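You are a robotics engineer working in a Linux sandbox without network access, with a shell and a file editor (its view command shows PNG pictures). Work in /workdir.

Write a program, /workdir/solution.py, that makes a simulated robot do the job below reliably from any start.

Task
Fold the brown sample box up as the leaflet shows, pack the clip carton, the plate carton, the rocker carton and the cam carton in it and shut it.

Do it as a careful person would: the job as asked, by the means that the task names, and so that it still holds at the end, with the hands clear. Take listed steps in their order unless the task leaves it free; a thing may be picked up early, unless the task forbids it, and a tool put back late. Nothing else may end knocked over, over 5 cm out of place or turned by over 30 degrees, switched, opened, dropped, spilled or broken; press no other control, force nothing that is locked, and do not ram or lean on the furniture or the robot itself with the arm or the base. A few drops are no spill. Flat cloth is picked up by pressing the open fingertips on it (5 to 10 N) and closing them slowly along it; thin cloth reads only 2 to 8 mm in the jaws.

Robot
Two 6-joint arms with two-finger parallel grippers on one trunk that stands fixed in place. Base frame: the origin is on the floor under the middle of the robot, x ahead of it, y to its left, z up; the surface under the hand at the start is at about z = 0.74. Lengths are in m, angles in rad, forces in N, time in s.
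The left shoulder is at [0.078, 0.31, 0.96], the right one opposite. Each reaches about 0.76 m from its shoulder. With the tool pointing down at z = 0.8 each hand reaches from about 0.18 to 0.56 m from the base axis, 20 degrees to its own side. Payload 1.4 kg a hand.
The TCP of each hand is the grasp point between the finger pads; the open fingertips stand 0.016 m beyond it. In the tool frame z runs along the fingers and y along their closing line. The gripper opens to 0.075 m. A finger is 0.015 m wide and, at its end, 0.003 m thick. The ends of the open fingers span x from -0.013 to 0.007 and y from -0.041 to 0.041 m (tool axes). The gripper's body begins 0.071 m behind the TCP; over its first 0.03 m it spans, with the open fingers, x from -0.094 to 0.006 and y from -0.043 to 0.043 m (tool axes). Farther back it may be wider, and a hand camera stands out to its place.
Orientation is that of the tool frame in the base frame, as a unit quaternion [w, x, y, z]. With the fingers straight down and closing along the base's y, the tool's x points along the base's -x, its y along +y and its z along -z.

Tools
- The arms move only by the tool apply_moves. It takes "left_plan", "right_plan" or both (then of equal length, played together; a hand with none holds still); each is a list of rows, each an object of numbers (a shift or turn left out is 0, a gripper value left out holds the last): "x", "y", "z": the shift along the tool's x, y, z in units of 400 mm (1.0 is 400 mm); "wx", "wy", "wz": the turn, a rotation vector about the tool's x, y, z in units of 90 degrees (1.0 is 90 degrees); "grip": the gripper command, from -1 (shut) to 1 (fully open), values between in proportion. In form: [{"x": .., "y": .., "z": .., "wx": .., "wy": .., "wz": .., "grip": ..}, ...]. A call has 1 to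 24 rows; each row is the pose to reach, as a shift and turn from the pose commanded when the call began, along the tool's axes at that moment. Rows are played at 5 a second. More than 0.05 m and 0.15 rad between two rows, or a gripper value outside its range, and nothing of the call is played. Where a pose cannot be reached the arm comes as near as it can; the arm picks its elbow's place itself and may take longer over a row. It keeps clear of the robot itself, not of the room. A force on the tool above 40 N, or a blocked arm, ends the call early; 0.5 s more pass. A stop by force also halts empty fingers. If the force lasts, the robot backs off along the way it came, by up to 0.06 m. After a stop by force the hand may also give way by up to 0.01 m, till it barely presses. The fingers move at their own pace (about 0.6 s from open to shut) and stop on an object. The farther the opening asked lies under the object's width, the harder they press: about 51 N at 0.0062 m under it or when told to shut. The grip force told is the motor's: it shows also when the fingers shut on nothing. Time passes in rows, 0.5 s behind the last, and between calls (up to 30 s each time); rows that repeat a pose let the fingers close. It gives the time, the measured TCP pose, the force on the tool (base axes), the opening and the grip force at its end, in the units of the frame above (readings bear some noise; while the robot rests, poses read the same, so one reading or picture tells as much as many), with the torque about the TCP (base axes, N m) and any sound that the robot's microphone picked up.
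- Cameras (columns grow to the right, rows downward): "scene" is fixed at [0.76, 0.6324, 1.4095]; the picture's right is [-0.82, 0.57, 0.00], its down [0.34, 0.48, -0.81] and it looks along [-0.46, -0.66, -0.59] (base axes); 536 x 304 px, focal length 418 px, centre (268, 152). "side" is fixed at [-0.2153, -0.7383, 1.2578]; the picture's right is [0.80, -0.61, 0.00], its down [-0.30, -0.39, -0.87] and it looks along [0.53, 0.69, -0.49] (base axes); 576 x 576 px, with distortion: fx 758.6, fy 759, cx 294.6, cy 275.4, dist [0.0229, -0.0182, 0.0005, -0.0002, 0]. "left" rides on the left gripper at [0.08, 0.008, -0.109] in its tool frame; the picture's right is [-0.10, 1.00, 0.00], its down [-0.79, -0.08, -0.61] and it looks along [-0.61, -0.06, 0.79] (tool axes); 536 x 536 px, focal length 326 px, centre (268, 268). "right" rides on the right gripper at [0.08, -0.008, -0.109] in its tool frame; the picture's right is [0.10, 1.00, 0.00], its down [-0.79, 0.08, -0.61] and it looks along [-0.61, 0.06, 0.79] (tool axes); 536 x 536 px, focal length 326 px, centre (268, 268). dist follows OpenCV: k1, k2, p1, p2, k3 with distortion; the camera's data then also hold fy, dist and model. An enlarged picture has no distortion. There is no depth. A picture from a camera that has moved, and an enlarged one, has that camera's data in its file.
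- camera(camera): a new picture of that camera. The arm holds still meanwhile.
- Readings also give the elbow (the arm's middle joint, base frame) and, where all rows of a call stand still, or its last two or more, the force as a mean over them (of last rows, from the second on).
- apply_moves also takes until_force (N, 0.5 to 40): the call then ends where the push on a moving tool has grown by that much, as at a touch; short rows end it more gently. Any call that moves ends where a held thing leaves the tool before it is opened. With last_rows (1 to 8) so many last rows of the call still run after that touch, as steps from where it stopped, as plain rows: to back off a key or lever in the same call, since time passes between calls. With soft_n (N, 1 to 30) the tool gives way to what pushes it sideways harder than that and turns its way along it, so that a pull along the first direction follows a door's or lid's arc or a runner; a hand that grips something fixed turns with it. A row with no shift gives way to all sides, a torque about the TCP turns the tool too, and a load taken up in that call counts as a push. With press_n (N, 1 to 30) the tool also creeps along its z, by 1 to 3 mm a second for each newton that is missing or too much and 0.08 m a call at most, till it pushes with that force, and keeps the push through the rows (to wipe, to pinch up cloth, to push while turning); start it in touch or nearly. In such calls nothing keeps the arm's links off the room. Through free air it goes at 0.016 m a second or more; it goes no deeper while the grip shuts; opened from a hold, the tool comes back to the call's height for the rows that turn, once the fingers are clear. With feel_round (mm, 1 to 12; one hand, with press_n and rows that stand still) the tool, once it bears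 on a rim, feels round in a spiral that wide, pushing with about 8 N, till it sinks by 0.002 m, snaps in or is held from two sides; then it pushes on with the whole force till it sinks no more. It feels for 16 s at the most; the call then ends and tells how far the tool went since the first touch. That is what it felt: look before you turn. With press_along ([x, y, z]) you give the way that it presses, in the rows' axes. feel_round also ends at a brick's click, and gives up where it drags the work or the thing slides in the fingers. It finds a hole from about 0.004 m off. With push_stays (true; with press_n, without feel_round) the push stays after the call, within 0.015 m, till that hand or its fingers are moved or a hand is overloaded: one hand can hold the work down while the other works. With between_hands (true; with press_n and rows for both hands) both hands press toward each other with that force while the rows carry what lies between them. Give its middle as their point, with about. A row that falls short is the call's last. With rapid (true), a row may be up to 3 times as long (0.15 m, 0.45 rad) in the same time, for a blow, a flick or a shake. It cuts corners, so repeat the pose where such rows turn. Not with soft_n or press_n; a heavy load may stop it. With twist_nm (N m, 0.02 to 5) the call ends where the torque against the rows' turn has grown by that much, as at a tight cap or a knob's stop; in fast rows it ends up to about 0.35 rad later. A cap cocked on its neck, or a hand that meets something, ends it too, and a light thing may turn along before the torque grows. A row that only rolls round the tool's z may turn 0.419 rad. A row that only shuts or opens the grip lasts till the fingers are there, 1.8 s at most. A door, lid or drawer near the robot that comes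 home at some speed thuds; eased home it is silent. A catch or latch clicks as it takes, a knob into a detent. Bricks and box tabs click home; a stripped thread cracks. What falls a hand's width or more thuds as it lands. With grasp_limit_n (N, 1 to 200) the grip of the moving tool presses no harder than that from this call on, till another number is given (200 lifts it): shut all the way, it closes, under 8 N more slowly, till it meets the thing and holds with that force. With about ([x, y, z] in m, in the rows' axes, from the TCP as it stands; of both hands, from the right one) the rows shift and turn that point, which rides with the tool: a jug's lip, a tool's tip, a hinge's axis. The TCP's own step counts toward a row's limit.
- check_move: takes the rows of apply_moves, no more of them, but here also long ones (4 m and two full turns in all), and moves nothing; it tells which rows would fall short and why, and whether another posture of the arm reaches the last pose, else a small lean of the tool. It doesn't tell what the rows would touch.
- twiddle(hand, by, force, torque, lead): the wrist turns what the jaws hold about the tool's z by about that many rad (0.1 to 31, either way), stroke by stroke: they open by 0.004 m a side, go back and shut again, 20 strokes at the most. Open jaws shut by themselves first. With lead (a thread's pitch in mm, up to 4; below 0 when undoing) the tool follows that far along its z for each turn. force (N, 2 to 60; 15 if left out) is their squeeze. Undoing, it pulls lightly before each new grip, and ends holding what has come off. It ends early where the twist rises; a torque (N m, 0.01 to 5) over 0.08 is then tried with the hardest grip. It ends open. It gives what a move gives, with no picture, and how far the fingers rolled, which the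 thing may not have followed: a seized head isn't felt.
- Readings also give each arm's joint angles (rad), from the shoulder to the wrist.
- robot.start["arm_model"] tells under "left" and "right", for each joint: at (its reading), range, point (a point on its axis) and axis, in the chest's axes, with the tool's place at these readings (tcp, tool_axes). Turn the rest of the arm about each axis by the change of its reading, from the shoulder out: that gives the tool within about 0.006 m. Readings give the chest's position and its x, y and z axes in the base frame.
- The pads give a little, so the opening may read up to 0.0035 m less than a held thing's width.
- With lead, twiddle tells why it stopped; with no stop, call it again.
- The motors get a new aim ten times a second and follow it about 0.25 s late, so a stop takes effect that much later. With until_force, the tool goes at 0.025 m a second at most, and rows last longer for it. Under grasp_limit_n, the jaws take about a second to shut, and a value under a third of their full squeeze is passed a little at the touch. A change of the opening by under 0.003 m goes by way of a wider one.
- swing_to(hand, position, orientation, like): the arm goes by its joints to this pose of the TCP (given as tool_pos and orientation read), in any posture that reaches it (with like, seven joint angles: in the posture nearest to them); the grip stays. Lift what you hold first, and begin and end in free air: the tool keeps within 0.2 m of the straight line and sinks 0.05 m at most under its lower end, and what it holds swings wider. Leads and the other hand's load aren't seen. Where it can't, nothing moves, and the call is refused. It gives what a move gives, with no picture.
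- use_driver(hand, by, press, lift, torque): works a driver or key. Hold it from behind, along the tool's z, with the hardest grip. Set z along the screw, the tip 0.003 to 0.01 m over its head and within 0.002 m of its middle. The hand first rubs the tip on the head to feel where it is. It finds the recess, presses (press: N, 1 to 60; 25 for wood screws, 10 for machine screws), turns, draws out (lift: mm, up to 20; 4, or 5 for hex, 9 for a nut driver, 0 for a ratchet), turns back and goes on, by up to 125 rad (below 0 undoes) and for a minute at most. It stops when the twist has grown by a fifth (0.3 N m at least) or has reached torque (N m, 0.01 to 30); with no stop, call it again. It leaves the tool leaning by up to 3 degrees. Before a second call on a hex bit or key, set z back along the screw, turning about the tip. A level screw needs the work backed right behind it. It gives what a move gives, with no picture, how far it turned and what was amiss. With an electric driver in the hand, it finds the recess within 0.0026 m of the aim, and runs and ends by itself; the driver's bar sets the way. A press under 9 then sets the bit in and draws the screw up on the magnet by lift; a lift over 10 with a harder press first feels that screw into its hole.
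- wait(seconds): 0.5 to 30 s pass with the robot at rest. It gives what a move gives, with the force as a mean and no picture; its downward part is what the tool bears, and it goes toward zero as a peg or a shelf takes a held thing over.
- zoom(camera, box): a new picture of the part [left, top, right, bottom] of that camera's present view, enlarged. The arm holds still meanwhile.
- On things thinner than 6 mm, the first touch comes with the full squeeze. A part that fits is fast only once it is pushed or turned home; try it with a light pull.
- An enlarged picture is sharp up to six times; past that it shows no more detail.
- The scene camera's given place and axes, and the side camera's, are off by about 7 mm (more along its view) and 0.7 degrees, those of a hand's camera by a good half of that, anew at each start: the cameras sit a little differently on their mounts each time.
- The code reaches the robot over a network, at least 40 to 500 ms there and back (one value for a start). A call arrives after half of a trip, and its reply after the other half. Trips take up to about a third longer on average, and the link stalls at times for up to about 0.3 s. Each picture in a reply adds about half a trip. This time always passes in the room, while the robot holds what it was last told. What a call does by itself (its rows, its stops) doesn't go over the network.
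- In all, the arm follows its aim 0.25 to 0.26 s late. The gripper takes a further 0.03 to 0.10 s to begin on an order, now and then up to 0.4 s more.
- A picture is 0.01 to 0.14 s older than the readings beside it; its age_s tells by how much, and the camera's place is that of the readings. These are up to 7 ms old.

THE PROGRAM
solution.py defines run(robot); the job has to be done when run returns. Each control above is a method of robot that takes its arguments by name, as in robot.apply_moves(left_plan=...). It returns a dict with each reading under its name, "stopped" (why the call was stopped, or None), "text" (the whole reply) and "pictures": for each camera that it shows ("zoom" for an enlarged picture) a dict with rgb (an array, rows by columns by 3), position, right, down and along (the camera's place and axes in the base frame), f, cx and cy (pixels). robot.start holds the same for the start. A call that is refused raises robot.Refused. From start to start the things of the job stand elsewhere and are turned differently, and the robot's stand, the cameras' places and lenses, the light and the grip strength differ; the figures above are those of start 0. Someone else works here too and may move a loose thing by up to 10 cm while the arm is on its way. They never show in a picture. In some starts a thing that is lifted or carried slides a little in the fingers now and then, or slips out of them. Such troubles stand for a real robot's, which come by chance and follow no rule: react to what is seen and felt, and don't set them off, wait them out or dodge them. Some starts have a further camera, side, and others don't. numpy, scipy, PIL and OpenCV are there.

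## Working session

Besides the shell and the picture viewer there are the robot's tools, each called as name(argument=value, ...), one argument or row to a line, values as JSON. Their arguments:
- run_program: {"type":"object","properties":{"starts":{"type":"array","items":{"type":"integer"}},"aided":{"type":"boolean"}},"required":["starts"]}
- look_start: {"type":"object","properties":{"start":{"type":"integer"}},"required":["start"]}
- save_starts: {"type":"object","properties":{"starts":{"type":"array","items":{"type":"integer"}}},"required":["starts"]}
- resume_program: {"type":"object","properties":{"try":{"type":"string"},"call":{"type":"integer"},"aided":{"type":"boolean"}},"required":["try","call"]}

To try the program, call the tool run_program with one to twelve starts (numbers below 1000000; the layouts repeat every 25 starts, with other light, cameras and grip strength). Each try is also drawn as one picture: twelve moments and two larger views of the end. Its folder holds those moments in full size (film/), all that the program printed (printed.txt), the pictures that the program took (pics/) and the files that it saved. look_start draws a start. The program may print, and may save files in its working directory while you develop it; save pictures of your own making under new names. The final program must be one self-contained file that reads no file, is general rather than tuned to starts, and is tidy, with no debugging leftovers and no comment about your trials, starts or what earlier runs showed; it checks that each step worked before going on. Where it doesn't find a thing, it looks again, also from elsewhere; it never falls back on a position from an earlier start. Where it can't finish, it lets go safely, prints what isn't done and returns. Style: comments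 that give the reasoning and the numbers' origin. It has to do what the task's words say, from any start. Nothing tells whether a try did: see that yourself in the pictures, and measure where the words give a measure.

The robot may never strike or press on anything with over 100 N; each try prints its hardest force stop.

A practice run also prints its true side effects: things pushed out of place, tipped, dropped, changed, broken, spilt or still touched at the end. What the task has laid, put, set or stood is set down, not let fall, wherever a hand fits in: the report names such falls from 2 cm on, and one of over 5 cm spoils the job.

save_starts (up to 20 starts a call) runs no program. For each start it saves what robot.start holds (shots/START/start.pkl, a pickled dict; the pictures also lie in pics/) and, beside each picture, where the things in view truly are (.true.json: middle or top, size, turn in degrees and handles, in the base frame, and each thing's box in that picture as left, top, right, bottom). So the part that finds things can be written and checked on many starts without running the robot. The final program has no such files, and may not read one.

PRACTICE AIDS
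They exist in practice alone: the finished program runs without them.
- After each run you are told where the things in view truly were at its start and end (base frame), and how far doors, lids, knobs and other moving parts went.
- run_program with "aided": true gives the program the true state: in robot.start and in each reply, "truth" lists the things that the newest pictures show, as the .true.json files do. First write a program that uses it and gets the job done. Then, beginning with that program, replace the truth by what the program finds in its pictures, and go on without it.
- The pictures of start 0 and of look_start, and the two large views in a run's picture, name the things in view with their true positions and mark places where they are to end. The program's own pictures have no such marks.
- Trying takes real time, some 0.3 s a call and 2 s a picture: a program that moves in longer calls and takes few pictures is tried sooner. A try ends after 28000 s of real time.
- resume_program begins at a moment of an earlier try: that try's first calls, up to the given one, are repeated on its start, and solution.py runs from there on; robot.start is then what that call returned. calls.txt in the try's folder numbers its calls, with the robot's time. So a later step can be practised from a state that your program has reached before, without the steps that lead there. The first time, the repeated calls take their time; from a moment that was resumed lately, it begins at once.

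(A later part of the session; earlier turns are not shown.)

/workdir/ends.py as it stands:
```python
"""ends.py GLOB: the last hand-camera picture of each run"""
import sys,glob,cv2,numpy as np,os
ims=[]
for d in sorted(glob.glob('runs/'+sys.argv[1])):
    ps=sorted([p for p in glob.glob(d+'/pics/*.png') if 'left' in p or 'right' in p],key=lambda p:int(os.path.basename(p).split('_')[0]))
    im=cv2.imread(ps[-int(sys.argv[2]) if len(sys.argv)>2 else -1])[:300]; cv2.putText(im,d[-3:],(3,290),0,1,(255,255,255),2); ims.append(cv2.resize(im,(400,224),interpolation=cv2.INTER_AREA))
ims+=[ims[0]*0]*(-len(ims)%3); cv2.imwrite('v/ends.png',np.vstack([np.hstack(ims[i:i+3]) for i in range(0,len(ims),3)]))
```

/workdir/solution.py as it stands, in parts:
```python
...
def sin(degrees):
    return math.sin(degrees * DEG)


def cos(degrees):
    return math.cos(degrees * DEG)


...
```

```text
truly, at the end (base frame, m): brown sample box middle [0.399, -0.063, 0.741], turned 164.0 degrees; clip carton middle [0.438, -0.046, 0.753], turned 164.0 degrees; brown sample box inside top [0.398, -0.065, 0.743], turned 164.0 degrees; plate carton middle [0.377, -0.029, 0.753], turned -15.0 degrees; rocker carton middle [0.355, -0.085, 0.753], turned -15.0 degrees; cam carton middle [0.417, -0.103, 0.753], turned -17.0 degrees; leaflet middle [0.592, -0.336, 0.873], turned -140.0 degrees; brown sample box back wall middle [0.377, -0.138, 0.764], turned to 87.4 degrees (shut 90.0, open 0.0); brown sample box left back ear middle [0.428, -0.147, 0.764], turned to 90.7 degrees (shut 90.0, open 0.0); brown sample box right back ear middle [0.329, -0.119, 0.764], turned to 90.8 degrees (shut 90.0, open 0.0); brown sample box lid middle [0.397, -0.07, 0.786], turned to 92.9 degrees (shut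 90.0, open 0.0); brown sample box left lid wing middle [0.467, -0.087, 0.769], turned to 89.5 degrees (shut 90.0, open 0.0); brown sample box right lid wing middle [0.329, -0.047, 0.769], turned to 91.4 degrees (shut 90.0, open 0.0); brown sample box left side middle [0.472, -0.084, 0.764], turned to 89.3 degrees (shut 90.0, open 0.0); brown sample box right side middle [0.325, -0.042, 0.764], turned to 89.3 degrees (shut 90.0, open 0.0); brown sample box right front ear middle [0.373, 0.021, 0.764], turned to 89.6 degrees (shut 90.0, open 0.0)
truly, parts that move: brown sample box right front ear turns from 90 (shut) to 0 (open) degrees: -0 at the start, -4.5 to 170.5 on the way, 89.6 at the end; brown sample box inner wall turns from 90 (shut) to 0 (open) degrees: 0 at the start, 0 to 112.9 on the way, 89.3 at the end; brown sample box right back ear turns from 90 (shut) to 0 (open) degrees: 0 at the start, -4.5 to 172 on the way, 90.8 at the end; brown sample box wall top turns from 90 (shut) to 0 (open) degrees: -0 at the start, -0.1 to 91.4 on the way, 89.8 at the end; brown sample box right lid wing turns from 90 (shut) to 0 (open) degrees: 0 at the start, 0 to 126.6 on the way, 91.4 at the end; brown sample box back wall turns from 90 (shut) to 0 (open) degrees: -0 at the start, -0.3 to 87.4 on the way, 87.4 at the end; brown sample box front wall turns from 90 (shut) to 0 (open) degrees: -0 at the start, -0.1 to 92.6 on the way, 89.3 at the end; brown sample box lid turns from 90 (shut) to 0 (open) degrees: 0 at the start, -1 to 92.9 on the way, 92.9 at the end
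Setback at the left lid wing: stopped in row 6 (right hand): the force on the tool passed its limit at 40 N (the readings are from after the stop); the commanded pose is now the measured one
Setback at the plate carton: the fingers did not get to their place (lower)
The box is folded, packed and shut.

start 330: the program ran to its end; ended at 1677 s after 1029 calls; force stops 2, the hardest at 40 N; side effects: none; picture: runs/105_start330/film.png
truly, at the start (base frame, m): brown sample box middle [0.428, -0.076, 0.741], turned 110.0 degrees; clip carton middle [0.644, 0.016, 0.75], turned -5.0 degrees; brown sample box inside top [0.427, -0.076, 0.743], turned 110.0 degrees; plate carton middle [0.539, 0.096, 0.75], turned -9.0 degrees; rocker carton middle [0.707, 0.223, 0.75], turned 46.0 degrees; cam carton middle [0.605, 0.178, 0.75], turned -88.0 degrees; brown sample box back wall middle [0.335, -0.11, 0.741], turned to -0.0 degrees (shut 90.0, open 0.0); brown sample box lid middle [0.247, -0.143, 0.741], turned to -0.0 degrees (shut 90.0, open 0.0); brown sample box left back ear middle [0.37, -0.203, 0.741], turned to 0.0 degrees (shut 90.0, open 0.0); brown sample box right back ear middle [0.301, -0.017, 0.741], turned to 0.0 degrees (shut 90.0, open 0.0); brown sample box left lid wing middle [0.276, -0.228, 0.741], turned to 0.0 degrees (shut 90.0, open 0.0); brown sample box right lid wing middle [0.213, -0.061, 0.741], turned to 0.0 degrees (shut 90.0, open 0.0); brown sample box right side middle [0.394, 0.017, 0.741], turned to 0.0 degrees (shut 90.0, open 0.0); brown sample box lid flap middle [0.163, -0.174, 0.741], turned to 0.0 degrees (shut 90.0, open 0.0); brown sample box right front ear middle [0.489, 0.053, 0.741], turned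 to -0.0 degrees (shut 90.0, open 0.0); brown sample box left side middle [0.463, -0.169, 0.741], turned to -0.0 degrees (shut 90.0, open 0.0)
truly, at the end (base frame, m): brown sample box middle [0.373, -0.052, 0.741], turned -172.0 degrees; clip carton middle [0.399, -0.026, 0.753], turned 8.0 degrees; brown sample box inside top [0.373, -0.053, 0.743], turned -172.0 degrees; plate carton middle [0.411, -0.081, 0.753], turned 8.0 degrees; rocker carton middle [0.342, -0.03, 0.753], turned 8.0 degrees; cam carton middle [0.351, -0.088, 0.753], turned -172.0 degrees; brown sample box right back ear middle [0.332, -0.132, 0.764], turned to 89.4 degrees (shut 90.0, open 0.0); brown sample box back wall middle [0.383, -0.129, 0.764], turned to 87.3 degrees (shut 90.0, open 0.0); brown sample box left back ear middle [0.433, -0.117, 0.764], turned to 89.4 degrees (shut 90.0, open 0.0); leaflet middle [0.628, -0.296, 0.873], turned -127.0 degrees; brown sample box right lid wing middle [0.302, -0.066, 0.767], turned to 90.4 degrees (shut 90.0, open 0.0); brown sample box lid middle [0.374, -0.059, 0.784], turned to 94.7 degrees (shut 90.0, open 0.0); brown sample box right side middle [0.297, -0.062, 0.764], turned to 89.6 degrees (shut 90.0, open 0.0); brown sample box wall top middle [0.362, 0.021, 0.786], turned to 92.1 degrees (shut 90.0, open 0.0); brown sample box left lid wing middle [0.444, -0.047, 0.767], turned to 91.2 degrees (shut 90.0, open 0.0); brown sample box front wall middle [0.362, 0.024, 0.764], turned to 89.4 degrees (shut 90.0, open 0.0)
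truly, parts that move: brown sample box back wall turns from 90 (shut) to 0 (open) degrees: -0 at the start, -0.4 to 87.3 on the way, 87.3 at the end; brown sample box lid turns from 90 (shut) to 0 (open) degrees: -0 at the start, -1.1 to 94.7 on the way, 94.7 at the end; brown sample box left back ear turns from 90 (shut) to 0 (open) degrees: 0 at the start, -0.6 to 172 on the way, 89.4 at the end; brown sample box right back ear turns from 90 (shut) to 0 (open) degrees: 0 at the start, 0 to 170.7 on the way, 89.4 at the end; brown sample box left lid wing turns from 90 (shut) to 0 (open) degrees: 0 at the start, 0 to 107.2 on the way, 91.2 at the end; brown sample box right lid wing turns from 90 (shut) to 0 (open) degrees: 0 at the start, 0 to 114.2 on the way, 90.4 at the end; brown sample box right side turns from 90 (shut) to 0 (open) degrees: 0 at the start, 0 to 112.3 on the way, 89.6 at the end; brown sample box lid flap turns from 90 (shut) to 0 (open) degrees: 0 at the start, 0 to 128.3 on the way, 84.9 at the end
Setback at the left side: stopped in row 6 (right hand): the force on the tool passed its limit at 40 N (the readings are from after the stop); the commanded pose is now the measured one
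Setback at the right lid wing: stopped in row 6 (right hand): the force on the tool passed its limit at 40 N (the readings are from after the stop); the commanded pose is now the measured one
The box is folded, packed and shut.

start 331: the program ran to its end; ended at 1521 s after 919 calls; force stops 0; side effects: none; picture: runs/105_start331/film.png
truly, at the start (base frame, m): brown sample box middle [0.474, -0.226, 0.741], turned 176.0 degrees; clip carton middle [0.486, 0.207, 0.75], turned -140.0 degrees; brown sample box inside top [0.473, -0.228, 0.743], turned 176.0 degrees; plate carton middle [0.382, 0.039, 0.75], turned 161.0 degrees; rocker carton middle [0.537, 0.082, 0.75], turned 108.0 degrees; cam carton middle [0.512, 0.0, 0.75], turned -116.0 degrees; cap nut middle [0.365, 0.41, 0.748], turned -90.0 degrees; module grid middle [0.37, 0.58, 0.744], turned -89.0 degrees; lamp lens middle [0.43, 0.41, 0.746], turned -90.0 degrees; back box middle [0.485, 0.58, 0.774], turned -90.0 degrees; brown sample box right side middle [0.375, -0.219, 0.741], turned to 0.0 degrees (shut 90.0, open 0.0); cap nut middle [0.365, 0.35, 0.748], turned -90.0 degrees; dimmer knob middle [0.43, 0.35, 0.747], turned -90.0 degrees; brown sample box right front ear middle [0.383, -0.117, 0.741], turned to -0.0 degrees (shut 90.0, open 0.0); rocker middle [0.505, 0.415, 0.747], turned -87.0 degrees; brown sample box right back ear middle [0.367, -0.317, 0.741], turned to 0.0 degrees (shut 90.0, open 0.0)
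truly, at the end (base frame, m): brown sample box middle [0.336, -0.194, 0.741], turned -164.0 degrees; clip carton middle [0.316, -0.234, 0.753], turned -164.0 degrees; brown sample box inside top [0.337, -0.195, 0.743], turned -164.0 degrees; plate carton middle [0.378, -0.216, 0.753], turned -163.0 degrees; rocker carton middle [0.359, -0.157, 0.753], turned 17.0 degrees; cam carton middle [0.3, -0.178, 0.753], turned 15.0 degrees; cap nut middle [0.365, 0.35, 0.748], turned -90.0 degrees; brown sample box right back ear middle [0.306, -0.278, 0.764], turned to 89.4 degrees (shut 90.0, open 0.0); cap nut middle [0.365, 0.41, 0.748], turned -90.0 degrees; brown sample box back wall middle [0.357, -0.269, 0.764], turned to 87.2 degrees (shut 90.0, open 0.0); dimmer knob middle [0.43, 0.35, 0.747], turned -90.0 degrees; lamp lens middle [0.43, 0.41, 0.746], turned -90.0 degrees; brown sample box lid middle [0.338, -0.201, 0.786], turned to 93.2 degrees (shut 90.0, open 0.0); brown sample box left back ear middle [0.405, -0.251, 0.764], turned to 89.4 degrees (shut 90.0, open 0.0); brown sample box right lid wing middle [0.268, -0.217, 0.769], turned to 90.4 degrees (shut 90.0, open 0.0); brown sample box right side middle [0.262, -0.214, 0.764], turned to 89.2 degrees (shut 90.0, open 0.0)
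truly, parts that move: brown sample box right side turns from 90 (shut) to 0 (open) degrees: 0 at the start, 0 to 112.4 on the way, 89.2 at the end; brown sample box right front ear turns from 90 (shut) to 0 (open) degrees: -0 at the start, -0 to 159 on the way, 89.6 at the end; brown sample box right back ear turns from 90 (shut) to 0 (open) degrees: 0 at the start, 0 to 172 on the way, 89.4 at the end; brown sample box front wall turns from 90 (shut) to 0 (open) degrees: -0 at the start, -0.1 to 92.4 on the way, 89.3 at the end; brown sample box wall top turns from 90 (shut) to 0 (open) degrees: -0 at the start, -0.1 to 90.5 on the way, 88.9 at the end; brown sample box inner wall turns from 90 (shut) to 0 (open) degrees: 0 at the start, 0 to 122.3 on the way, 90.2 at the end; brown sample box left front ear turns from 90 (shut) to 0 (open) degrees: -0 at the start, -0 to 164.3 on the way, 89.6 at the end; brown sample box back wall turns from 90 (shut) to 0 (open) degrees: -0 at the start, -0.2 to 87.2 on the way, 87.2 at the end
Setback at the front wall: the fingers did not get to their place (over)
Setback at the front wall: the fingers did not get to their place (over)
The box is folded, packed and shut.

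start 332: the program ran to its end; ended at 1694 s after 950 calls; force stops 1, the hardest at 40 N; side effects: none; picture: runs/105_start332/film.png
truly, at the start (base frame, m): brown sample box middle [0.391, -0.185, 0.741], turned 169.0 degrees; clip carton middle [0.47, 0.06, 0.75], turned 67.0 degrees; brown sample box inside top [0.39, -0.187, 0.743], turned 169.0 degrees; plate carton middle [0.387, 0.057, 0.75], turned 42.0 degrees; rocker carton middle [0.602, 0.137, 0.75], turned -176.0 degrees; cam carton middle [0.457, 0.147, 0.75], turned -68.0 degrees; brown sample box right side middle [0.294, -0.166, 0.741], turned to -0.0 degrees (shut 90.0, open 0.0); brown sample box right front ear middle [0.314, -0.066, 0.741], turned to -0.0 degrees (shut 90.0, open 0.0); brown sample box right back ear middle [0.274, -0.263, 0.741], turned to 0.0 degrees (shut 90.0, open 0.0); brown sample box front wall middle [0.41, -0.088, 0.741], turned to -0.0 degrees (shut 90.0, open 0.0); brown sample box back wall middle [0.371, -0.283, 0.741], turned to -0.0 degrees (shut 90.0, open 0.0); brown sample box wall top middle [0.415, -0.063, 0.741], turned to 0.0 degrees (shut 90.0, open 0.0); brown sample box inner wall middle [0.42, -0.038, 0.741], turned to 0.0 degrees (shut 90.0, open 0.0); brown sample box left side middle [0.488, -0.205, 0.741], turned to 0.0 degrees (shut 90.0, open 0.0); cap nut middle [0.365, 0.35, 0.748], turned -90.0 degrees; brown sample box right lid wing middle [0.265, -0.36, 0.741], turned to 0.0 degrees (shut 90.0, open 0.0)
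truly, at the end (base frame, m): brown sample box middle [0.321, -0.172, 0.741], turned -156.0 degrees; clip carton middle [0.342, -0.136, 0.753], turned 24.0 degrees; brown sample box inside top [0.321, -0.174, 0.743], turned -156.0 degrees; plate carton middle [0.286, -0.159, 0.753], turned -156.0 degrees; rocker carton middle [0.308, -0.215, 0.753], turned -156.0 degrees; cam carton middle [0.365, -0.191, 0.753], turned -155.0 degrees; cap nut middle [0.365, 0.35, 0.748], turned -90.0 degrees; brown sample box right back ear middle [0.304, -0.26, 0.764], turned to 89.4 degrees (shut 90.0, open 0.0); brown sample box back wall middle [0.353, -0.243, 0.764], turned to 87.3 degrees (shut 90.0, open 0.0); dimmer knob middle [0.43, 0.35, 0.747], turned -90.0 degrees; brown sample box right lid wing middle [0.257, -0.206, 0.768], turned to 90.7 degrees (shut 90.0, open 0.0); brown sample box lid middle [0.324, -0.178, 0.785], turned to 93.7 degrees (shut 90.0, open 0.0); brown sample box left back ear middle [0.398, -0.218, 0.764], turned to 89.4 degrees (shut 90.0, open 0.0); brown sample box right side middle [0.251, -0.204, 0.764], turned to 89.4 degrees (shut 90.0, open 0.0); rocker middle [0.505, 0.359, 0.747], turned -94.0 degrees; rocker middle [0.505, 0.415, 0.747], turned -87.0 degrees
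truly, parts that move: brown sample box right side turns from 90 (shut) to 0 (open) degrees: -0 at the start, -0 to 106.8 on the way, 89.4 at the end; brown sample box right front ear turns from 90 (shut) to 0 (open) degrees: -0 at the start, -0 to 155 on the way, 89.6 at the end; brown sample box right back ear turns from 90 (shut) to 0 (open) degrees: 0 at the start, 0 to 172 on the way, 89.4 at the end; brown sample box front wall turns from 90 (shut) to 0 (open) degrees: -0 at the start, -0.1 to 93.7 on the way, 89.4 at the end; brown sample box back wall turns from 90 (shut) to 0 (open) degrees: -0 at the start, -0.6 to 87.3 on the way, 87.3 at the end; brown sample box wall top turns from 90 (shut) to 0 (open) degrees: 0 at the start, -0.1 to 92.7 on the way, 92.1 at the end; brown sample box inner wall turns from 90 (shut) to 0 (open) degrees: 0 at the start, -0.5 to 108.9 on the way, 87 at the end; brown sample box left side turns from 90 (shut) to 0 (open) degrees: 0 at the start, 0 to 108.4 on the way, 89.4 at the end
Setback at the right lid wing: stopped in row 4 (right hand): the force on the tool passed its limit at 40 N (the readings are from after the stop); the commanded pose is now the measured one
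Setback at the cam carton: the fingers did not get to their place (down)
The box is folded, packed and shut.

start 333: the program ran to its end; ended at 1678 s after 1052 calls; force stops 2, the hardest at 40 N; side effects: none; picture: runs/105_start333/film.png
truly, at the start (base frame, m): brown sample box middle [0.444, -0.187, 0.741], turned 164.0 degrees; clip carton middle [0.335, 0.229, 0.75], turned -11.0 degrees; brown sample box inside top [0.444, -0.188, 0.743], turned 164.0 degrees; plate carton middle [0.541, 0.131, 0.75], turned 107.0 degrees; rocker carton middle [0.372, 0.135, 0.75], turned 18.0 degrees; cam carton middle [0.5, 0.032, 0.75], turned -20.0 degrees; brown sample box right side middle [0.349, -0.16, 0.741], turned to 0.0 degrees (shut 90.0, open 0.0); brown sample box right back ear middle [0.322, -0.255, 0.741], turned to 0.0 degrees (shut 90.0, open 0.0); brown sample box right front ear middle [0.376, -0.062, 0.741], turned to -0.0 degrees (shut 90.0, open 0.0); brown sample box back wall middle [0.417, -0.282, 0.741], turned to -0.0 degrees (shut 90.0, open 0.0); brown sample box front wall middle [0.471, -0.091, 0.741], turned to -0.0 degrees (shut 90.0, open 0.0); brown sample box wall top middle [0.478, -0.066, 0.741], turned to -0.0 degrees (shut 90.0, open 0.0); brown sample box inner wall middle [0.485, -0.042, 0.741], turned to 0.0 degrees (shut 90.0, open 0.0); brown sample box left side middle [0.54, -0.214, 0.741], turned to 0.0 degrees (shut 90.0, open 0.0); brown sample box right lid wing middle [0.305, -0.352, 0.741], turned to 0.0 degrees (shut 90.0, open 0.0); brown sample box lid middle [0.392, -0.373, 0.741], turned to 0.0 degrees (shut 90.0, open 0.0)
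truly, at the end (base frame, m): brown sample box middle [0.332, -0.176, 0.741], turned -168.0 degrees; clip carton middle [0.294, -0.158, 0.753], turned -167.0 degrees; brown sample box inside top [0.332, -0.177, 0.743], turned -168.0 degrees; plate carton middle [0.355, -0.145, 0.753], turned 14.0 degrees; rocker carton middle [0.37, -0.202, 0.753], turned 13.0 degrees; cam carton middle [0.309, -0.216, 0.753], turned 13.0 degrees; cap nut middle [0.365, 0.35, 0.748], turned -90.0 degrees; cap nut middle [0.365, 0.41, 0.748], turned -90.0 degrees; brown sample box right back ear middle [0.297, -0.259, 0.764], turned to 89.4 degrees (shut 90.0, open 0.0); brown sample box back wall middle [0.348, -0.252, 0.764], turned to 87.3 degrees (shut 90.0, open 0.0); dimmer knob middle [0.43, 0.35, 0.747], turned -90.0 degrees; lamp lens middle [0.43, 0.41, 0.746], turned -90.0 degrees; brown sample box left back ear middle [0.397, -0.237, 0.764], turned to 89.4 degrees (shut 90.0, open 0.0); brown sample box lid middle [0.333, -0.183, 0.785], turned to 94.1 degrees (shut 90.0, open 0.0); brown sample box right lid wing middle [0.263, -0.196, 0.768], turned to 91.1 degrees (shut 90.0, open 0.0); brown sample box right side middle [0.257, -0.192, 0.764], turned to 89.4 degrees (shut 90.0, open 0.0)
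truly, parts that move: brown sample box right side turns from 90 (shut) to 0 (open) degrees: 0 at the start, 0 to 114.5 on the way, 89.4 at the end; brown sample box right back ear turns from 90 (shut) to 0 (open) degrees: 0 at the start, 0 to 172 on the way, 89.4 at the end; brown sample box right front ear turns from 90 (shut) to 0 (open) degrees: -0 at the start, -0 to 166 on the way, 89.6 at the end; brown sample box back wall turns from 90 (shut) to 0 (open) degrees: -0 at the start, -0.3 to 87.3 on the way, 87.3 at the end; brown sample box front wall turns from 90 (shut) to 0 (open) degrees: -0 at the start, -0.1 to 93.8 on the way, 89.4 at the end; brown sample box wall top turns from 90 (shut) to 0 (open) degrees: -0 at the start, -0.1 to 91.5 on the way, 90.9 at the end; brown sample box inner wall turns from 90 (shut) to 0 (open) degrees: 0 at the start, -0.3 to 110.1 on the way, 88.2 at the end; brown sample box left side turns from 90 (shut) to 0 (open) degrees: 0 at the start, 0 to 114.4 on the way, 89.4 at the end
Setback at the right side: stopped in row 1 (right hand): the force on the tool passed its limit at 40 N (the readings are from after the stop); the commanded pose is now the measured one
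Setback at the rocker carton: the rocker carton is not in the jaws
Setback at the left lid wing: stopped in row 3 (right hand): the force on the tool passed its limit at 40 N (the readings are from after the stop); the commanded pose is now the measured one
The box is folded, packed and shut.

start 334: the program ran to its end; ended at 1445 s after 916 calls; force stops 0; side effects: none; picture: runs/105_start334/film.png
truly, at the start (base frame, m): brown sample box middle [0.518, -0.032, 0.742], turned 128.0 degrees; clip carton middle [0.496, 0.16, 0.75], turned -147.0 degrees; brown sample box inside top [0.517, -0.033, 0.743], turned 128.0 degrees; plate carton middle [0.698, 0.14, 0.75], turned 147.0 degrees; rocker carton middle [0.583, 0.202, 0.75], turned 82.0 degrees; cam carton middle [0.646, 0.255, 0.75], turned -18.0 degrees; brown sample box right lid wing middle [0.309, -0.082, 0.742], turned to 0.0 degrees (shut 90.0, open 0.0); brown sample box right back ear middle [0.38, -0.014, 0.742], turned to 0.0 degrees (shut 90.0, open 0.0); brown sample box lid middle [0.366, -0.15, 0.742], turned to 0.0 degrees (shut 90.0, open 0.0); brown sample box lid flap middle [0.295, -0.205, 0.742], turned to 0.0 degrees (shut 90.0, open 0.0); brown sample box back wall middle [0.44, -0.093, 0.742], turned to -0.0 degrees (shut 90.0, open 0.0); brown sample box right side middle [0.458, 0.046, 0.742], turned to 0.0 degrees (shut 90.0, open 0.0); brown sample box left lid wing middle [0.418, -0.223, 0.742], turned to 0.0 degrees (shut 90.0, open 0.0); brown sample box left back ear middle [0.501, -0.171, 0.742], turned to 0.0 degrees (shut 90.0, open 0.0); brown sample box right front ear middle [0.538, 0.109, 0.741], turned to -0.0 degrees (shut 90.0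, open 0.0); brown sample box left side middle [0.579, -0.11, 0.742], turned to -0.0 degrees (shut 90.0, open 0.0)
truly, at the end (base frame, m): brown sample box middle [0.399, -0.048, 0.741], turned 162.0 degrees; clip carton middle [0.417, -0.089, 0.753], turned 163.0 degrees; brown sample box inside top [0.398, -0.049, 0.743], turned 162.0 degrees; plate carton middle [0.379, -0.019, 0.753], turned 162.0 degrees; rocker carton middle [0.358, -0.074, 0.753], turned -19.0 degrees; cam carton middle [0.44, -0.039, 0.753], turned -20.0 degrees; leaflet middle [0.587, -0.309, 0.873], turned -131.0 degrees; brown sample box back wall middle [0.375, -0.121, 0.764], turned to 87.8 degrees (shut 90.0, open 0.0); brown sample box left back ear middle [0.425, -0.133, 0.764], turned to 89.4 degrees (shut 90.0, open 0.0); brown sample box right back ear middle [0.328, -0.102, 0.764], turned to 89.4 degrees (shut 90.0, open 0.0); brown sample box lid middle [0.397, -0.054, 0.783], turned to 94.8 degrees (shut 90.0, open 0.0); brown sample box left lid wing middle [0.466, -0.074, 0.766], turned to 90.0 degrees (shut 90.0, open 0.0); brown sample box left side middle [0.472, -0.071, 0.764], turned to 89.6 degrees (shut 90.0, open 0.0); brown sample box right front ear middle [0.376, 0.037, 0.764], turned to 89.6 degrees (shut 90.0, open 0.0); brown sample box right lid wing middle [0.329, -0.03, 0.766], turned to 91.1 degrees (shut 90.0, open 0.0); brown sample box right side middle [0.326, -0.024, 0.764], turned to 89.6 degrees (shut 90.0, open 0.0)
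truly, parts that move: brown sample box right lid wing turns from 90 (shut) to 0 (open) degrees: 0 at the start, 0 to 105.8 on the way, 91.1 at the end; brown sample box right back ear turns from 90 (shut) to 0 (open) degrees: 0 at the start, 0 to 172 on the way, 89.4 at the end; brown sample box lid turns from 90 (shut) to 0 (open) degrees: 0 at the start, -1.2 to 94.8 on the way, 94.8 at the end; brown sample box lid flap turns from 90 (shut) to 0 (open) degrees: 0 at the start, 0 to 101.5 on the way, 84.8 at the end; brown sample box back wall turns from 90 (shut) to 0 (open) degrees: -0 at the start, -0.5 to 87.8 on the way, 87.8 at the end; brown sample box right side turns from 90 (shut) to 0 (open) degrees: 0 at the start, 0 to 106.2 on the way, 89.6 at the end; brown sample box left lid wing turns from 90 (shut) to 0 (open) degrees: 0 at the start, 0 to 95.6 on the way, 90 at the end; brown sample box left back ear turns from 90 (shut) to 0 (open) degrees: 0 at the start, -3.8 to 172 on the way, 89.4 at the end
The box is folded, packed and shut.

start 343: the program ran to its end; ended at 1621 s after 1045 calls; force stops 5, the hardest at 40 N; side effects: none; picture: runs/105_start343/film.png
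truly, at the start (base frame, m): brown sample box middle [0.269, -0.16, 0.741], turned 107.0 degrees; clip carton middle [0.497, 0.141, 0.75], turned -170.0 degrees; brown sample box inside top [0.268, -0.16, 0.743], turned 107.0 degrees; plate carton middle [0.576, 0.069, 0.75], turned 51.0 degrees; rocker carton middle [0.381, 0.095, 0.75], turned -169.0 degrees; cam carton middle [0.457, -0.018, 0.75], turned 41.0 degrees; brown sample box front wall middle [0.364, -0.131, 0.741], turned to -0.0 degrees (shut 90.0, open 0.0); brown sample box left side middle [0.298, -0.255, 0.741], turned to 0.0 degrees (shut 90.0, open 0.0); brown sample box wall top middle [0.389, -0.123, 0.741], turned to 0.0 degrees (shut 90.0, open 0.0); brown sample box right side middle [0.24, -0.065, 0.741], turned to 0.0 degrees (shut 90.0, open 0.0); brown sample box left front ear middle [0.395, -0.225, 0.741], turned to -0.0 degrees (shut 90.0, open 0.0); brown sample box back wall middle [0.174, -0.188, 0.741], turned to -0.0 degrees (shut 90.0, open 0.0); brown sample box inner wall middle [0.413, -0.116, 0.741], turned to 0.0 degrees (shut 90.0, open 0.0); brown sample box right front ear middle [0.338, -0.035, 0.741], turned to -0.0 degrees (shut 90.0, open 0.0); brown sample box left back ear middle [0.203, -0.283, 0.741], turned to 0.0 degrees (shut 90.0, open 0.0); leaflet middle [0.488, -0.309, 0.873], turned -137.0 degrees
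truly, at the end (base frame, m): brown sample box middle [0.317, 0.034, 0.741], turned -172.0 degrees; clip carton middle [0.282, 0.051, 0.753], turned -172.0 degrees; brown sample box inside top [0.318, 0.032, 0.743], turned -172.0 degrees; plate carton middle [0.292, -0.007, 0.753], turned 7.0 degrees; rocker carton middle [0.352, 0.004, 0.753], turned -173.0 degrees; cam carton middle [0.347, 0.06, 0.753], turned -172.0 degrees; leaflet middle [0.492, -0.312, 0.873], turned -137.0 degrees; brown sample box wall top middle [0.308, 0.106, 0.786], turned to 93.1 degrees (shut 90.0, open 0.0); brown sample box left front ear middle [0.355, 0.113, 0.764], turned to 89.6 degrees (shut 90.0, open 0.0); brown sample box front wall middle [0.307, 0.11, 0.764], turned to 89.4 degrees (shut 90.0, open 0.0); brown sample box inner wall middle [0.308, 0.103, 0.764], turned to 86.0 degrees (shut 90.0, open 0.0); brown sample box lid flap middle [0.309, 0.098, 0.765], turned to 85.4 degrees (shut 90.0, open 0.0); brown sample box right front ear middle [0.26, 0.1, 0.764], turned to 89.6 degrees (shut 90.0, open 0.0); brown sample box back wall middle [0.328, -0.043, 0.764], turned to 87.3 degrees (shut 90.0, open 0.0); brown sample box right back ear middle [0.276, -0.046, 0.764], turned to 89.4 degrees (shut 90.0, open 0.0); brown sample box lid middle [0.318, 0.027, 0.785], turned to 94.2 degrees (shut 90.0, open 0.0)
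truly, parts that move: brown sample box front wall turns from 90 (shut) to 0 (open) degrees: -0 at the start, -0.1 to 93.5 on the way, 89.4 at the end; brown sample box left side turns from 90 (shut) to 0 (open) degrees: 0 at the start, 0 to 114.7 on the way, 89.6 at the end; brown sample box wall top turns from 90 (shut) to 0 (open) degrees: 0 at the start, -0.1 to 93.4 on the way, 93.1 at the end; brown sample box right side turns from 90 (shut) to 0 (open) degrees: 0 at the start, 0 to 109.6 on the way, 89.6 at the end; brown sample box left front ear turns from 90 (shut) to 0 (open) degrees: -0 at the start, -0.7 to 164.9 on the way, 89.6 at the end; brown sample box back wall turns from 90 (shut) to 0 (open) degrees: -0 at the start, -0.2 to 87.3 on the way, 87.3 at the end; brown sample box inner wall turns from 90 (shut) to 0 (open) degrees: 0 at the start, 0 to 106.9 on the way, 86 at the end; brown sample box right front ear turns from 90 (shut) to 0 (open) degrees: -0 at the start, -1.2 to 172 on the way, 89.6 at the end
Setback at the inner wall: stopped in row 6 (left hand): the force on the tool passed its limit at 40 N (the readings are from after the stop); the commanded pose is now the measured one
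Setback at the right lid wing: stopped in row 2 (right hand): the force on the tool passed its limit at 40 N (the readings are from after the stop); the commanded pose is now the measured one
Setback at the right lid wing: stopped in row 2 (right hand): the force on the tool passed its limit at 40 N (the readings are from after the stop); the commanded pose is now the measured one
Setback at the right lid wing: stopped in row 4 (right hand): the force on the tool passed its limit at 40 N (the readings are from after the stop); the commanded pose is now the measured one
Setback at the right lid wing: stopped in row 2 (right hand): the force on the tool passed its limit at 40 N (the readings are from after the stop); the commanded pose is now the measured one
The box is folded, packed and shut.
```

```bash
cd /workdir && cp solution.py old/solution_v17_plain.py && cmp solution.py runs/105_start324/solution.py && echo same && python3 ends.py '105*' && python3 - <<'E'
import numpy as np
D={324:((.325,-.158,-154),[(.369,-.177),(.282,-.148),(.345,-.121),(.307,-.207)]),
325:((.359,.026,-173),[(.322,.046),(.388,.053),(.331,-.01),(.393,-.003)]),
326:((.361,.006,-180),[(.393,-.028),(.33,-.025),(.389,.031),(.33,.031)]),
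327:((.343,-.195,-165),[(.306,-.179),(.379,-.215),(.323,-.235),(.364,-.164)]),
328:((.396,.099,-149),[(.413,.136),(.387,.053),(.357,.106),(.441,.089)]),
329:((.399,-.063,164),[(.438,-.046),(.377,-.029),(.355,-.085),(.417,-.103)]),
330:((.373,-.052,-172),[(.399,-.026),(.411,-.081),(.342,-.03),(.351,-.088)]),
331:((.336,-.194,-164),[(.316,-.234),(.378,-.216),(.359,-.157),(.3,-.178)]),
332:((.321,-.172,-156),[(.342,-.136),(.286,-.159),(.308,-.215),(.365,-.191)]),
333:((.332,-.176,-168),[(.294,-.158),(.355,-.145),(.37,-.202),(.309,-.216)]),
334:((.399,-.048,162),[(.417,-.089),(.379,-.019),(.358,-.074),(.44,-.039)]),
343:((.317,.034,-172),[(.282,.051),(.292,-.007),(.352,.004),(.347,.06)])}
for k,((x,y,a),C) in D.items():
    a=np.radians(a); R=np.array([[np.cos(a),-np.sin(a)],[np.sin(a),np.cos(a)]]); print(k,(abs((np.array(C)-(x,y))@R).max(0)*1e3).round(),end='; ')
E
```

```text
same
324 [38. 36.]; 325 [34. 33.]; 326 [32. 34.]; 327 [32. 33.]; 328 [34. 35.]; 329 [36. 33.]; 330 [34. 34.]; 331 [34. 33.]; 332 [34. 35.]; 333 [33. 34.]; 334 [36. 37.]; 343 [33. 37.]; 
```

View /workdir/v/ends.png

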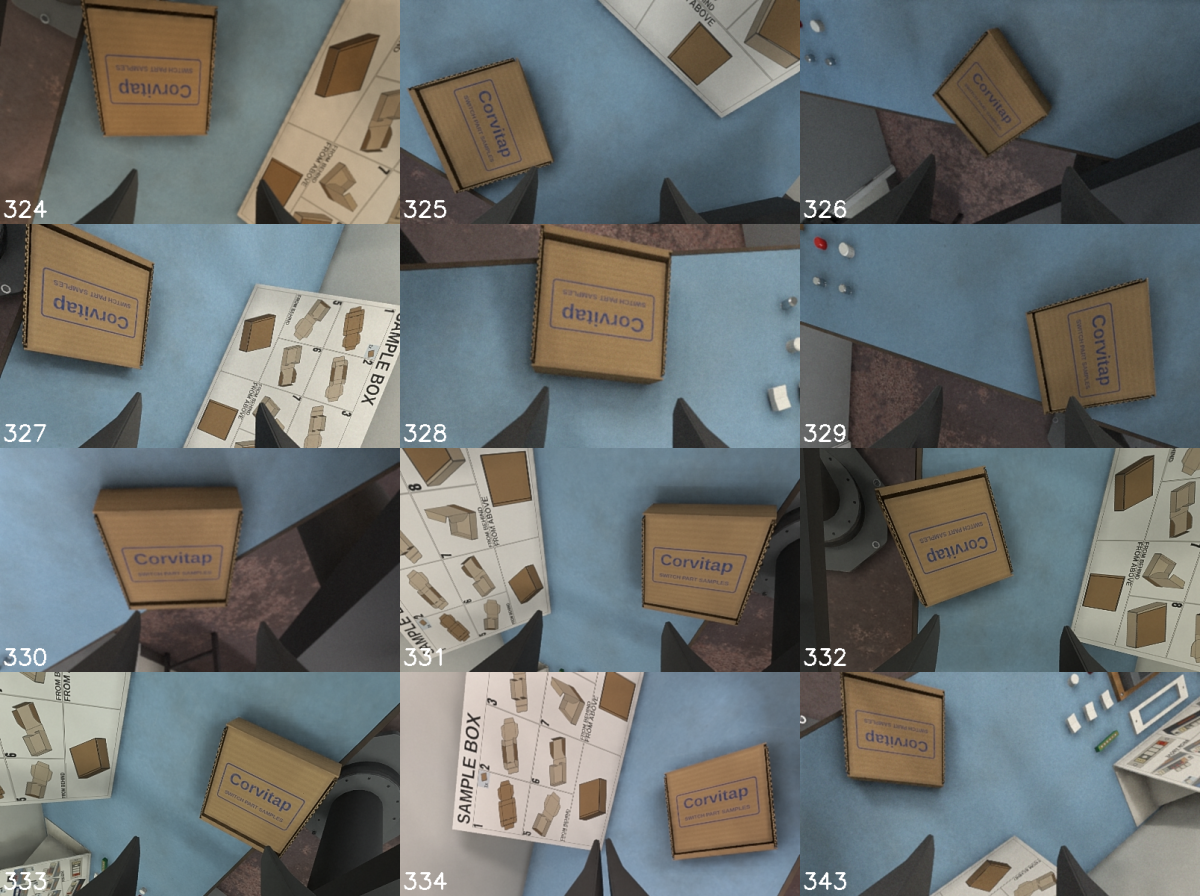

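run_program(
  starts=[335,336,337,338,339,340,341,342,344,345,346,347],
)

```text
start 335: the program ran to its end; ended at 1622 s after 1073 calls; force stops 2, the hardest at 40 N; side effects: none; picture: runs/106_start335/film.png
truly, at the start (base frame, m): brown sample box middle [0.292, -0.084, 0.741], turned 133.0 degrees; clip carton middle [0.547, 0.169, 0.75], turned -62.0 degrees; brown sample box inside top [0.291, -0.086, 0.743], turned 133.0 degrees; plate carton middle [0.689, 0.069, 0.75], turned -47.0 degrees; rocker carton middle [0.417, 0.129, 0.75], turned -44.0 degrees; cam carton middle [0.523, -0.07, 0.75], turned -24.0 degrees; brown sample box right front ear middle [0.3, 0.057, 0.741], turned to -0.0 degrees (shut 90.0, open 0.0); brown sample box inner wall middle [0.403, 0.018, 0.741], turned to 0.0 degrees (shut 90.0, open 0.0); brown sample box wall top middle [0.384, 0.001, 0.741], turned to -0.0 degrees (shut 90.0, open 0.0); brown sample box front wall middle [0.365, -0.017, 0.741], turned to -0.0 degrees (shut 90.0, open 0.0); brown sample box right side middle [0.225, -0.012, 0.741], turned to 0.0 degrees (shut 90.0, open 0.0); brown sample box back wall middle [0.219, -0.152, 0.741], turned to -0.0 degrees (shut 90.0, open 0.0); brown sample box right back ear middle [0.153, -0.079, 0.741], turned to 0.0 degrees (shut 90.0, open 0.0); brown sample box left side middle [0.36, -0.157, 0.741], turned to 0.0 degrees (shut 90.0, open 0.0); brown sample box left back ear middle [0.287, -0.224, 0.741], turned to 0.0 degrees (shut 90.0, open 0.0); brown sample box lid middle [0.151, -0.216, 0.741], turned to 0.0 degrees (shut 90.0, open 0.0)
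truly, at the end (base frame, m): brown sample box middle [0.36, 0.029, 0.741], turned -173.0 degrees; clip carton middle [0.389, 0.058, 0.753], turned 7.0 degrees; brown sample box inside top [0.361, 0.027, 0.743], turned -173.0 degrees; plate carton middle [0.328, 0.05, 0.753], turned 7.0 degrees; rocker carton middle [0.334, -0.008, 0.753], turned 7.0 degrees; cam carton middle [0.396, 0.001, 0.753], turned 7.0 degrees; leaflet middle [0.471, -0.34, 0.873], turned -134.0 degrees; brown sample box wall top middle [0.351, 0.102, 0.786], turned to 91.0 degrees (shut 90.0, open 0.0); brown sample box front wall middle [0.351, 0.105, 0.764], turned to 89.3 degrees (shut 90.0, open 0.0); brown sample box left front ear middle [0.399, 0.108, 0.764], turned to 89.6 degrees (shut 90.0, open 0.0); brown sample box inner wall middle [0.352, 0.098, 0.764], turned to 88.1 degrees (shut 90.0, open 0.0); brown sample box right front ear middle [0.303, 0.096, 0.764], turned to 89.6 degrees (shut 90.0, open 0.0); brown sample box lid flap middle [0.352, 0.094, 0.764], turned to 86.0 degrees (shut 90.0, open 0.0); brown sample box right back ear middle [0.319, -0.05, 0.764], turned to 89.4 degrees (shut 90.0, open 0.0); brown sample box back wall middle [0.37, -0.048, 0.764], turned to 87.9 degrees (shut 90.0, open 0.0); brown sample box lid middle [0.361, 0.022, 0.784], turned to 93.7 degrees (shut 90.0, open 0.0)
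truly, parts that move: brown sample box right front ear turns from 90 (shut) to 0 (open) degrees: -0 at the start, -0 to 172 on the way, 89.6 at the end; brown sample box inner wall turns from 90 (shut) to 0 (open) degrees: 0 at the start, -0.6 to 109.1 on the way, 88.1 at the end; brown sample box wall top turns from 90 (shut) to 0 (open) degrees: -0 at the start, -0.2 to 93.5 on the way, 91 at the end; brown sample box front wall turns from 90 (shut) to 0 (open) degrees: -0 at the start, -0.3 to 93.1 on the way, 89.3 at the end; brown sample box right side turns from 90 (shut) to 0 (open) degrees: 0 at the start, 0 to 114.1 on the way, 89.4 at the end; brown sample box back wall turns from 90 (shut) to 0 (open) degrees: -0 at the start, -0.3 to 87.9 on the way, 87.9 at the end; brown sample box right back ear turns from 90 (shut) to 0 (open) degrees: 0 at the start, 0 to 172 on the way, 89.4 at the end; brown sample box left side turns from 90 (shut) to 0 (open) degrees: 0 at the start, 0 to 108.9 on the way, 89.4 at the end
Setback at the right lid wing: stopped in row 4 (right hand): the force on the tool passed its limit at 40 N (the readings are from after the stop); the commanded pose is now the measured one
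Setback at the right lid wing: stopped in row 2 (right hand): the force on the tool passed its limit at 40 N (the readings are from after the stop); the commanded pose is now the measured one
The box is folded, packed and shut.

start 336: the program ran to its end; ended at 1460 s after 911 calls; force stops 1, the hardest at 40 N; side effects: none; picture: runs/106_start336/film.png
truly, at the start (base frame, m): brown sample box middle [0.326, -0.135, 0.741], turned 179.0 degrees; clip carton middle [0.424, 0.205, 0.75], turned -6.0 degrees; brown sample box inside top [0.326, -0.136, 0.743], turned 179.0 degrees; plate carton middle [0.568, 0.138, 0.75], turned 155.0 degrees; rocker carton middle [0.296, 0.133, 0.75], turned -175.0 degrees; cam carton middle [0.393, 0.101, 0.75], turned -72.0 degrees; brown sample box front wall middle [0.327, -0.035, 0.741], turned to -0.0 degrees (shut 90.0, open 0.0); brown sample box wall top middle [0.328, -0.009, 0.741], turned to -0.0 degrees (shut 90.0, open 0.0); brown sample box inner wall middle [0.328, 0.016, 0.741], turned to 0.0 degrees (shut 90.0, open 0.0); brown sample box right front ear middle [0.228, -0.032, 0.741], turned to -0.0 degrees (shut 90.0, open 0.0); brown sample box right side middle [0.227, -0.133, 0.741], turned to 0.0 degrees (shut 90.0, open 0.0); brown sample box left front ear middle [0.426, -0.034, 0.741], turned to -0.0 degrees (shut 90.0, open 0.0); brown sample box left side middle [0.426, -0.136, 0.741], turned to 0.0 degrees (shut 90.0, open 0.0); brown sample box back wall middle [0.325, -0.234, 0.741], turned to -0.0 degrees (shut 90.0, open 0.0); brown sample box right back ear middle [0.226, -0.232, 0.741], turned to 0.0 degrees (shut 90.0, open 0.0); brown sample box left back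 ear middle [0.424, -0.234, 0.741], turned to 0.0 degrees (shut 90.0, open 0.0)
truly, at the end (base frame, m): brown sample box middle [0.424, -0.084, 0.741], turned 161.0 degrees; clip carton middle [0.4, -0.05, 0.753], turned -19.0 degrees; brown sample box inside top [0.423, -0.085, 0.743], turned 161.0 degrees; plate carton middle [0.461, -0.072, 0.753], turned 161.0 degrees; cam carton middle [0.445, -0.127, 0.753], turned -18.0 degrees; dimmer knob middle [0.33, 0.35, 0.747], turned -90.0 degrees; lamp lens middle [0.33, 0.41, 0.746], turned -90.0 degrees; rocker middle [0.405, 0.303, 0.747], turned -84.0 degrees; earth bar middle [0.485, 0.375, 0.747], turned -86.0 degrees; back box middle [0.385, 0.58, 0.774], turned -90.0 degrees; brown sample box back wall middle [0.399, -0.157, 0.764], turned to 89.5 degrees (shut 90.0, open 0.0); module grid middle [0.27, 0.58, 0.744], turned -89.0 degrees; brown sample box left back ear middle [0.449, -0.17, 0.764], turned to 89.5 degrees (shut 90.0, open 0.0); cover plate middle [0.492, 0.58, 0.744], turned -91.0 degrees; brown sample box lid middle [0.422, -0.089, 0.785], turned to 91.8 degrees (shut 90.0, open 0.0); leaflet middle [0.632, -0.265, 0.873], turned -88.0 degrees
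truly, parts that move: brown sample box front wall turns from 90 (shut) to 0 (open) degrees: -0 at the start, -0.1 to 94.4 on the way, 89.3 at the end; brown sample box wall top turns from 90 (shut) to 0 (open) degrees: -0 at the start, -0.1 to 90.9 on the way, 89.5 at the end; brown sample box inner wall turns from 90 (shut) to 0 (open) degrees: 0 at the start, 0 to 124.6 on the way, 89.6 at the end; brown sample box right front ear turns from 90 (shut) to 0 (open) degrees: -0 at the start, -0.8 to 162.9 on the way, 89.6 at the end; brown sample box right side turns from 90 (shut) to 0 (open) degrees: 0 at the start, 0 to 111.4 on the way, 89.2 at the end; brown sample box left front ear turns from 90 (shut) to 0 (open) degrees: -0 at the start, -0 to 165.3 on the way, 89.6 at the end; brown sample box left side turns from 90 (shut) to 0 (open) degrees: 0 at the start, 0 to 109.5 on the way, 89.2 at the end; brown sample box back wall turns from 90 (shut) to 0 (open) degrees: -0 at the start, -0.4 to 89.5 on the way, 89.5 at the end
Setback at the right lid wing: stopped in row 3 (right hand): the force on the tool passed its limit at 40 N (the readings are from after the stop); the commanded pose is now the measured one
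The box is folded, packed and shut.

start 337: the program ran to its end; ended at 1754 s after 971 calls; force stops 2, the hardest at 40 N; side effects: none; picture: runs/106_start337/film.png
truly, at the start (base frame, m): brown sample box middle [0.263, 0.242, 0.741], turned 180.0 degrees; clip carton middle [0.426, 0.407, 0.75], turned 130.0 degrees; brown sample box inside top [0.263, 0.24, 0.743], turned 180.0 degrees; plate carton middle [0.455, 0.228, 0.75], turned 55.0 degrees; rocker carton middle [0.545, 0.504, 0.75], turned -163.0 degrees; cam carton middle [0.289, 0.506, 0.75], turned -24.0 degrees; brown sample box lid middle [0.262, 0.049, 0.741], turned to 0.0 degrees (shut 90.0, open 0.0); brown sample box front wall middle [0.264, 0.341, 0.741], turned to -0.0 degrees (shut 90.0, open 0.0); brown sample box wall top middle [0.264, 0.367, 0.741], turned to -0.0 degrees (shut 90.0, open 0.0); brown sample box lid flap middle [0.261, -0.041, 0.741], turned to 0.0 degrees (shut 90.0, open 0.0); brown sample box inner wall middle [0.264, 0.393, 0.741], turned to 0.0 degrees (shut 90.0, open 0.0); brown sample box left lid wing middle [0.351, 0.045, 0.741], turned to 0.0 degrees (shut 90.0, open 0.0); brown sample box right front ear middle [0.165, 0.344, 0.741], turned to -0.0 degrees (shut 90.0, open 0.0); brown sample box right lid wing middle [0.173, 0.046, 0.741], turned to 0.0 degrees (shut 90.0, open 0.0); brown sample box left front ear middle [0.363, 0.343, 0.741], turned to -0.0 degrees (shut 90.0, open 0.0); brown sample box back wall middle [0.262, 0.143, 0.741], turned to -0.0 degrees (shut 90.0, open 0.0)
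truly, at the end (base frame, m): brown sample box middle [0.379, 0.028, 0.741], turned -162.0 degrees; clip carton middle [0.361, -0.012, 0.753], turned -161.0 degrees; brown sample box inside top [0.379, 0.027, 0.743], turned -162.0 degrees; plate carton middle [0.423, 0.008, 0.753], turned 18.0 degrees; rocker carton middle [0.343, 0.042, 0.753], turned -162.0 degrees; cam carton middle [0.402, 0.062, 0.753], turned -162.0 degrees; brown sample box wall top middle [0.356, 0.098, 0.787], turned to 88.7 degrees (shut 90.0, open 0.0); rocker middle [0.405, 0.603, 0.747], turned -84.0 degrees; brown sample box left front ear middle [0.401, 0.113, 0.764], turned to 89.6 degrees (shut 90.0, open 0.0); brown sample box front wall middle [0.355, 0.101, 0.764], turned to 89.3 degrees (shut 90.0, open 0.0); brown sample box inner wall middle [0.357, 0.095, 0.764], turned to 90.4 degrees (shut 90.0, open 0.0); brown sample box lid flap middle [0.358, 0.09, 0.767], turned to 86.1 degrees (shut 90.0, open 0.0); brown sample box right front ear middle [0.31, 0.083, 0.764], turned to 89.6 degrees (shut 90.0, open 0.0); dimmer knob middle [0.33, 0.65, 0.747], turned -90.0 degrees; cap nut middle [0.265, 0.65, 0.748], turned -90.0 degrees; rocker middle [0.405, 0.659, 0.747], turned -94.0 degrees
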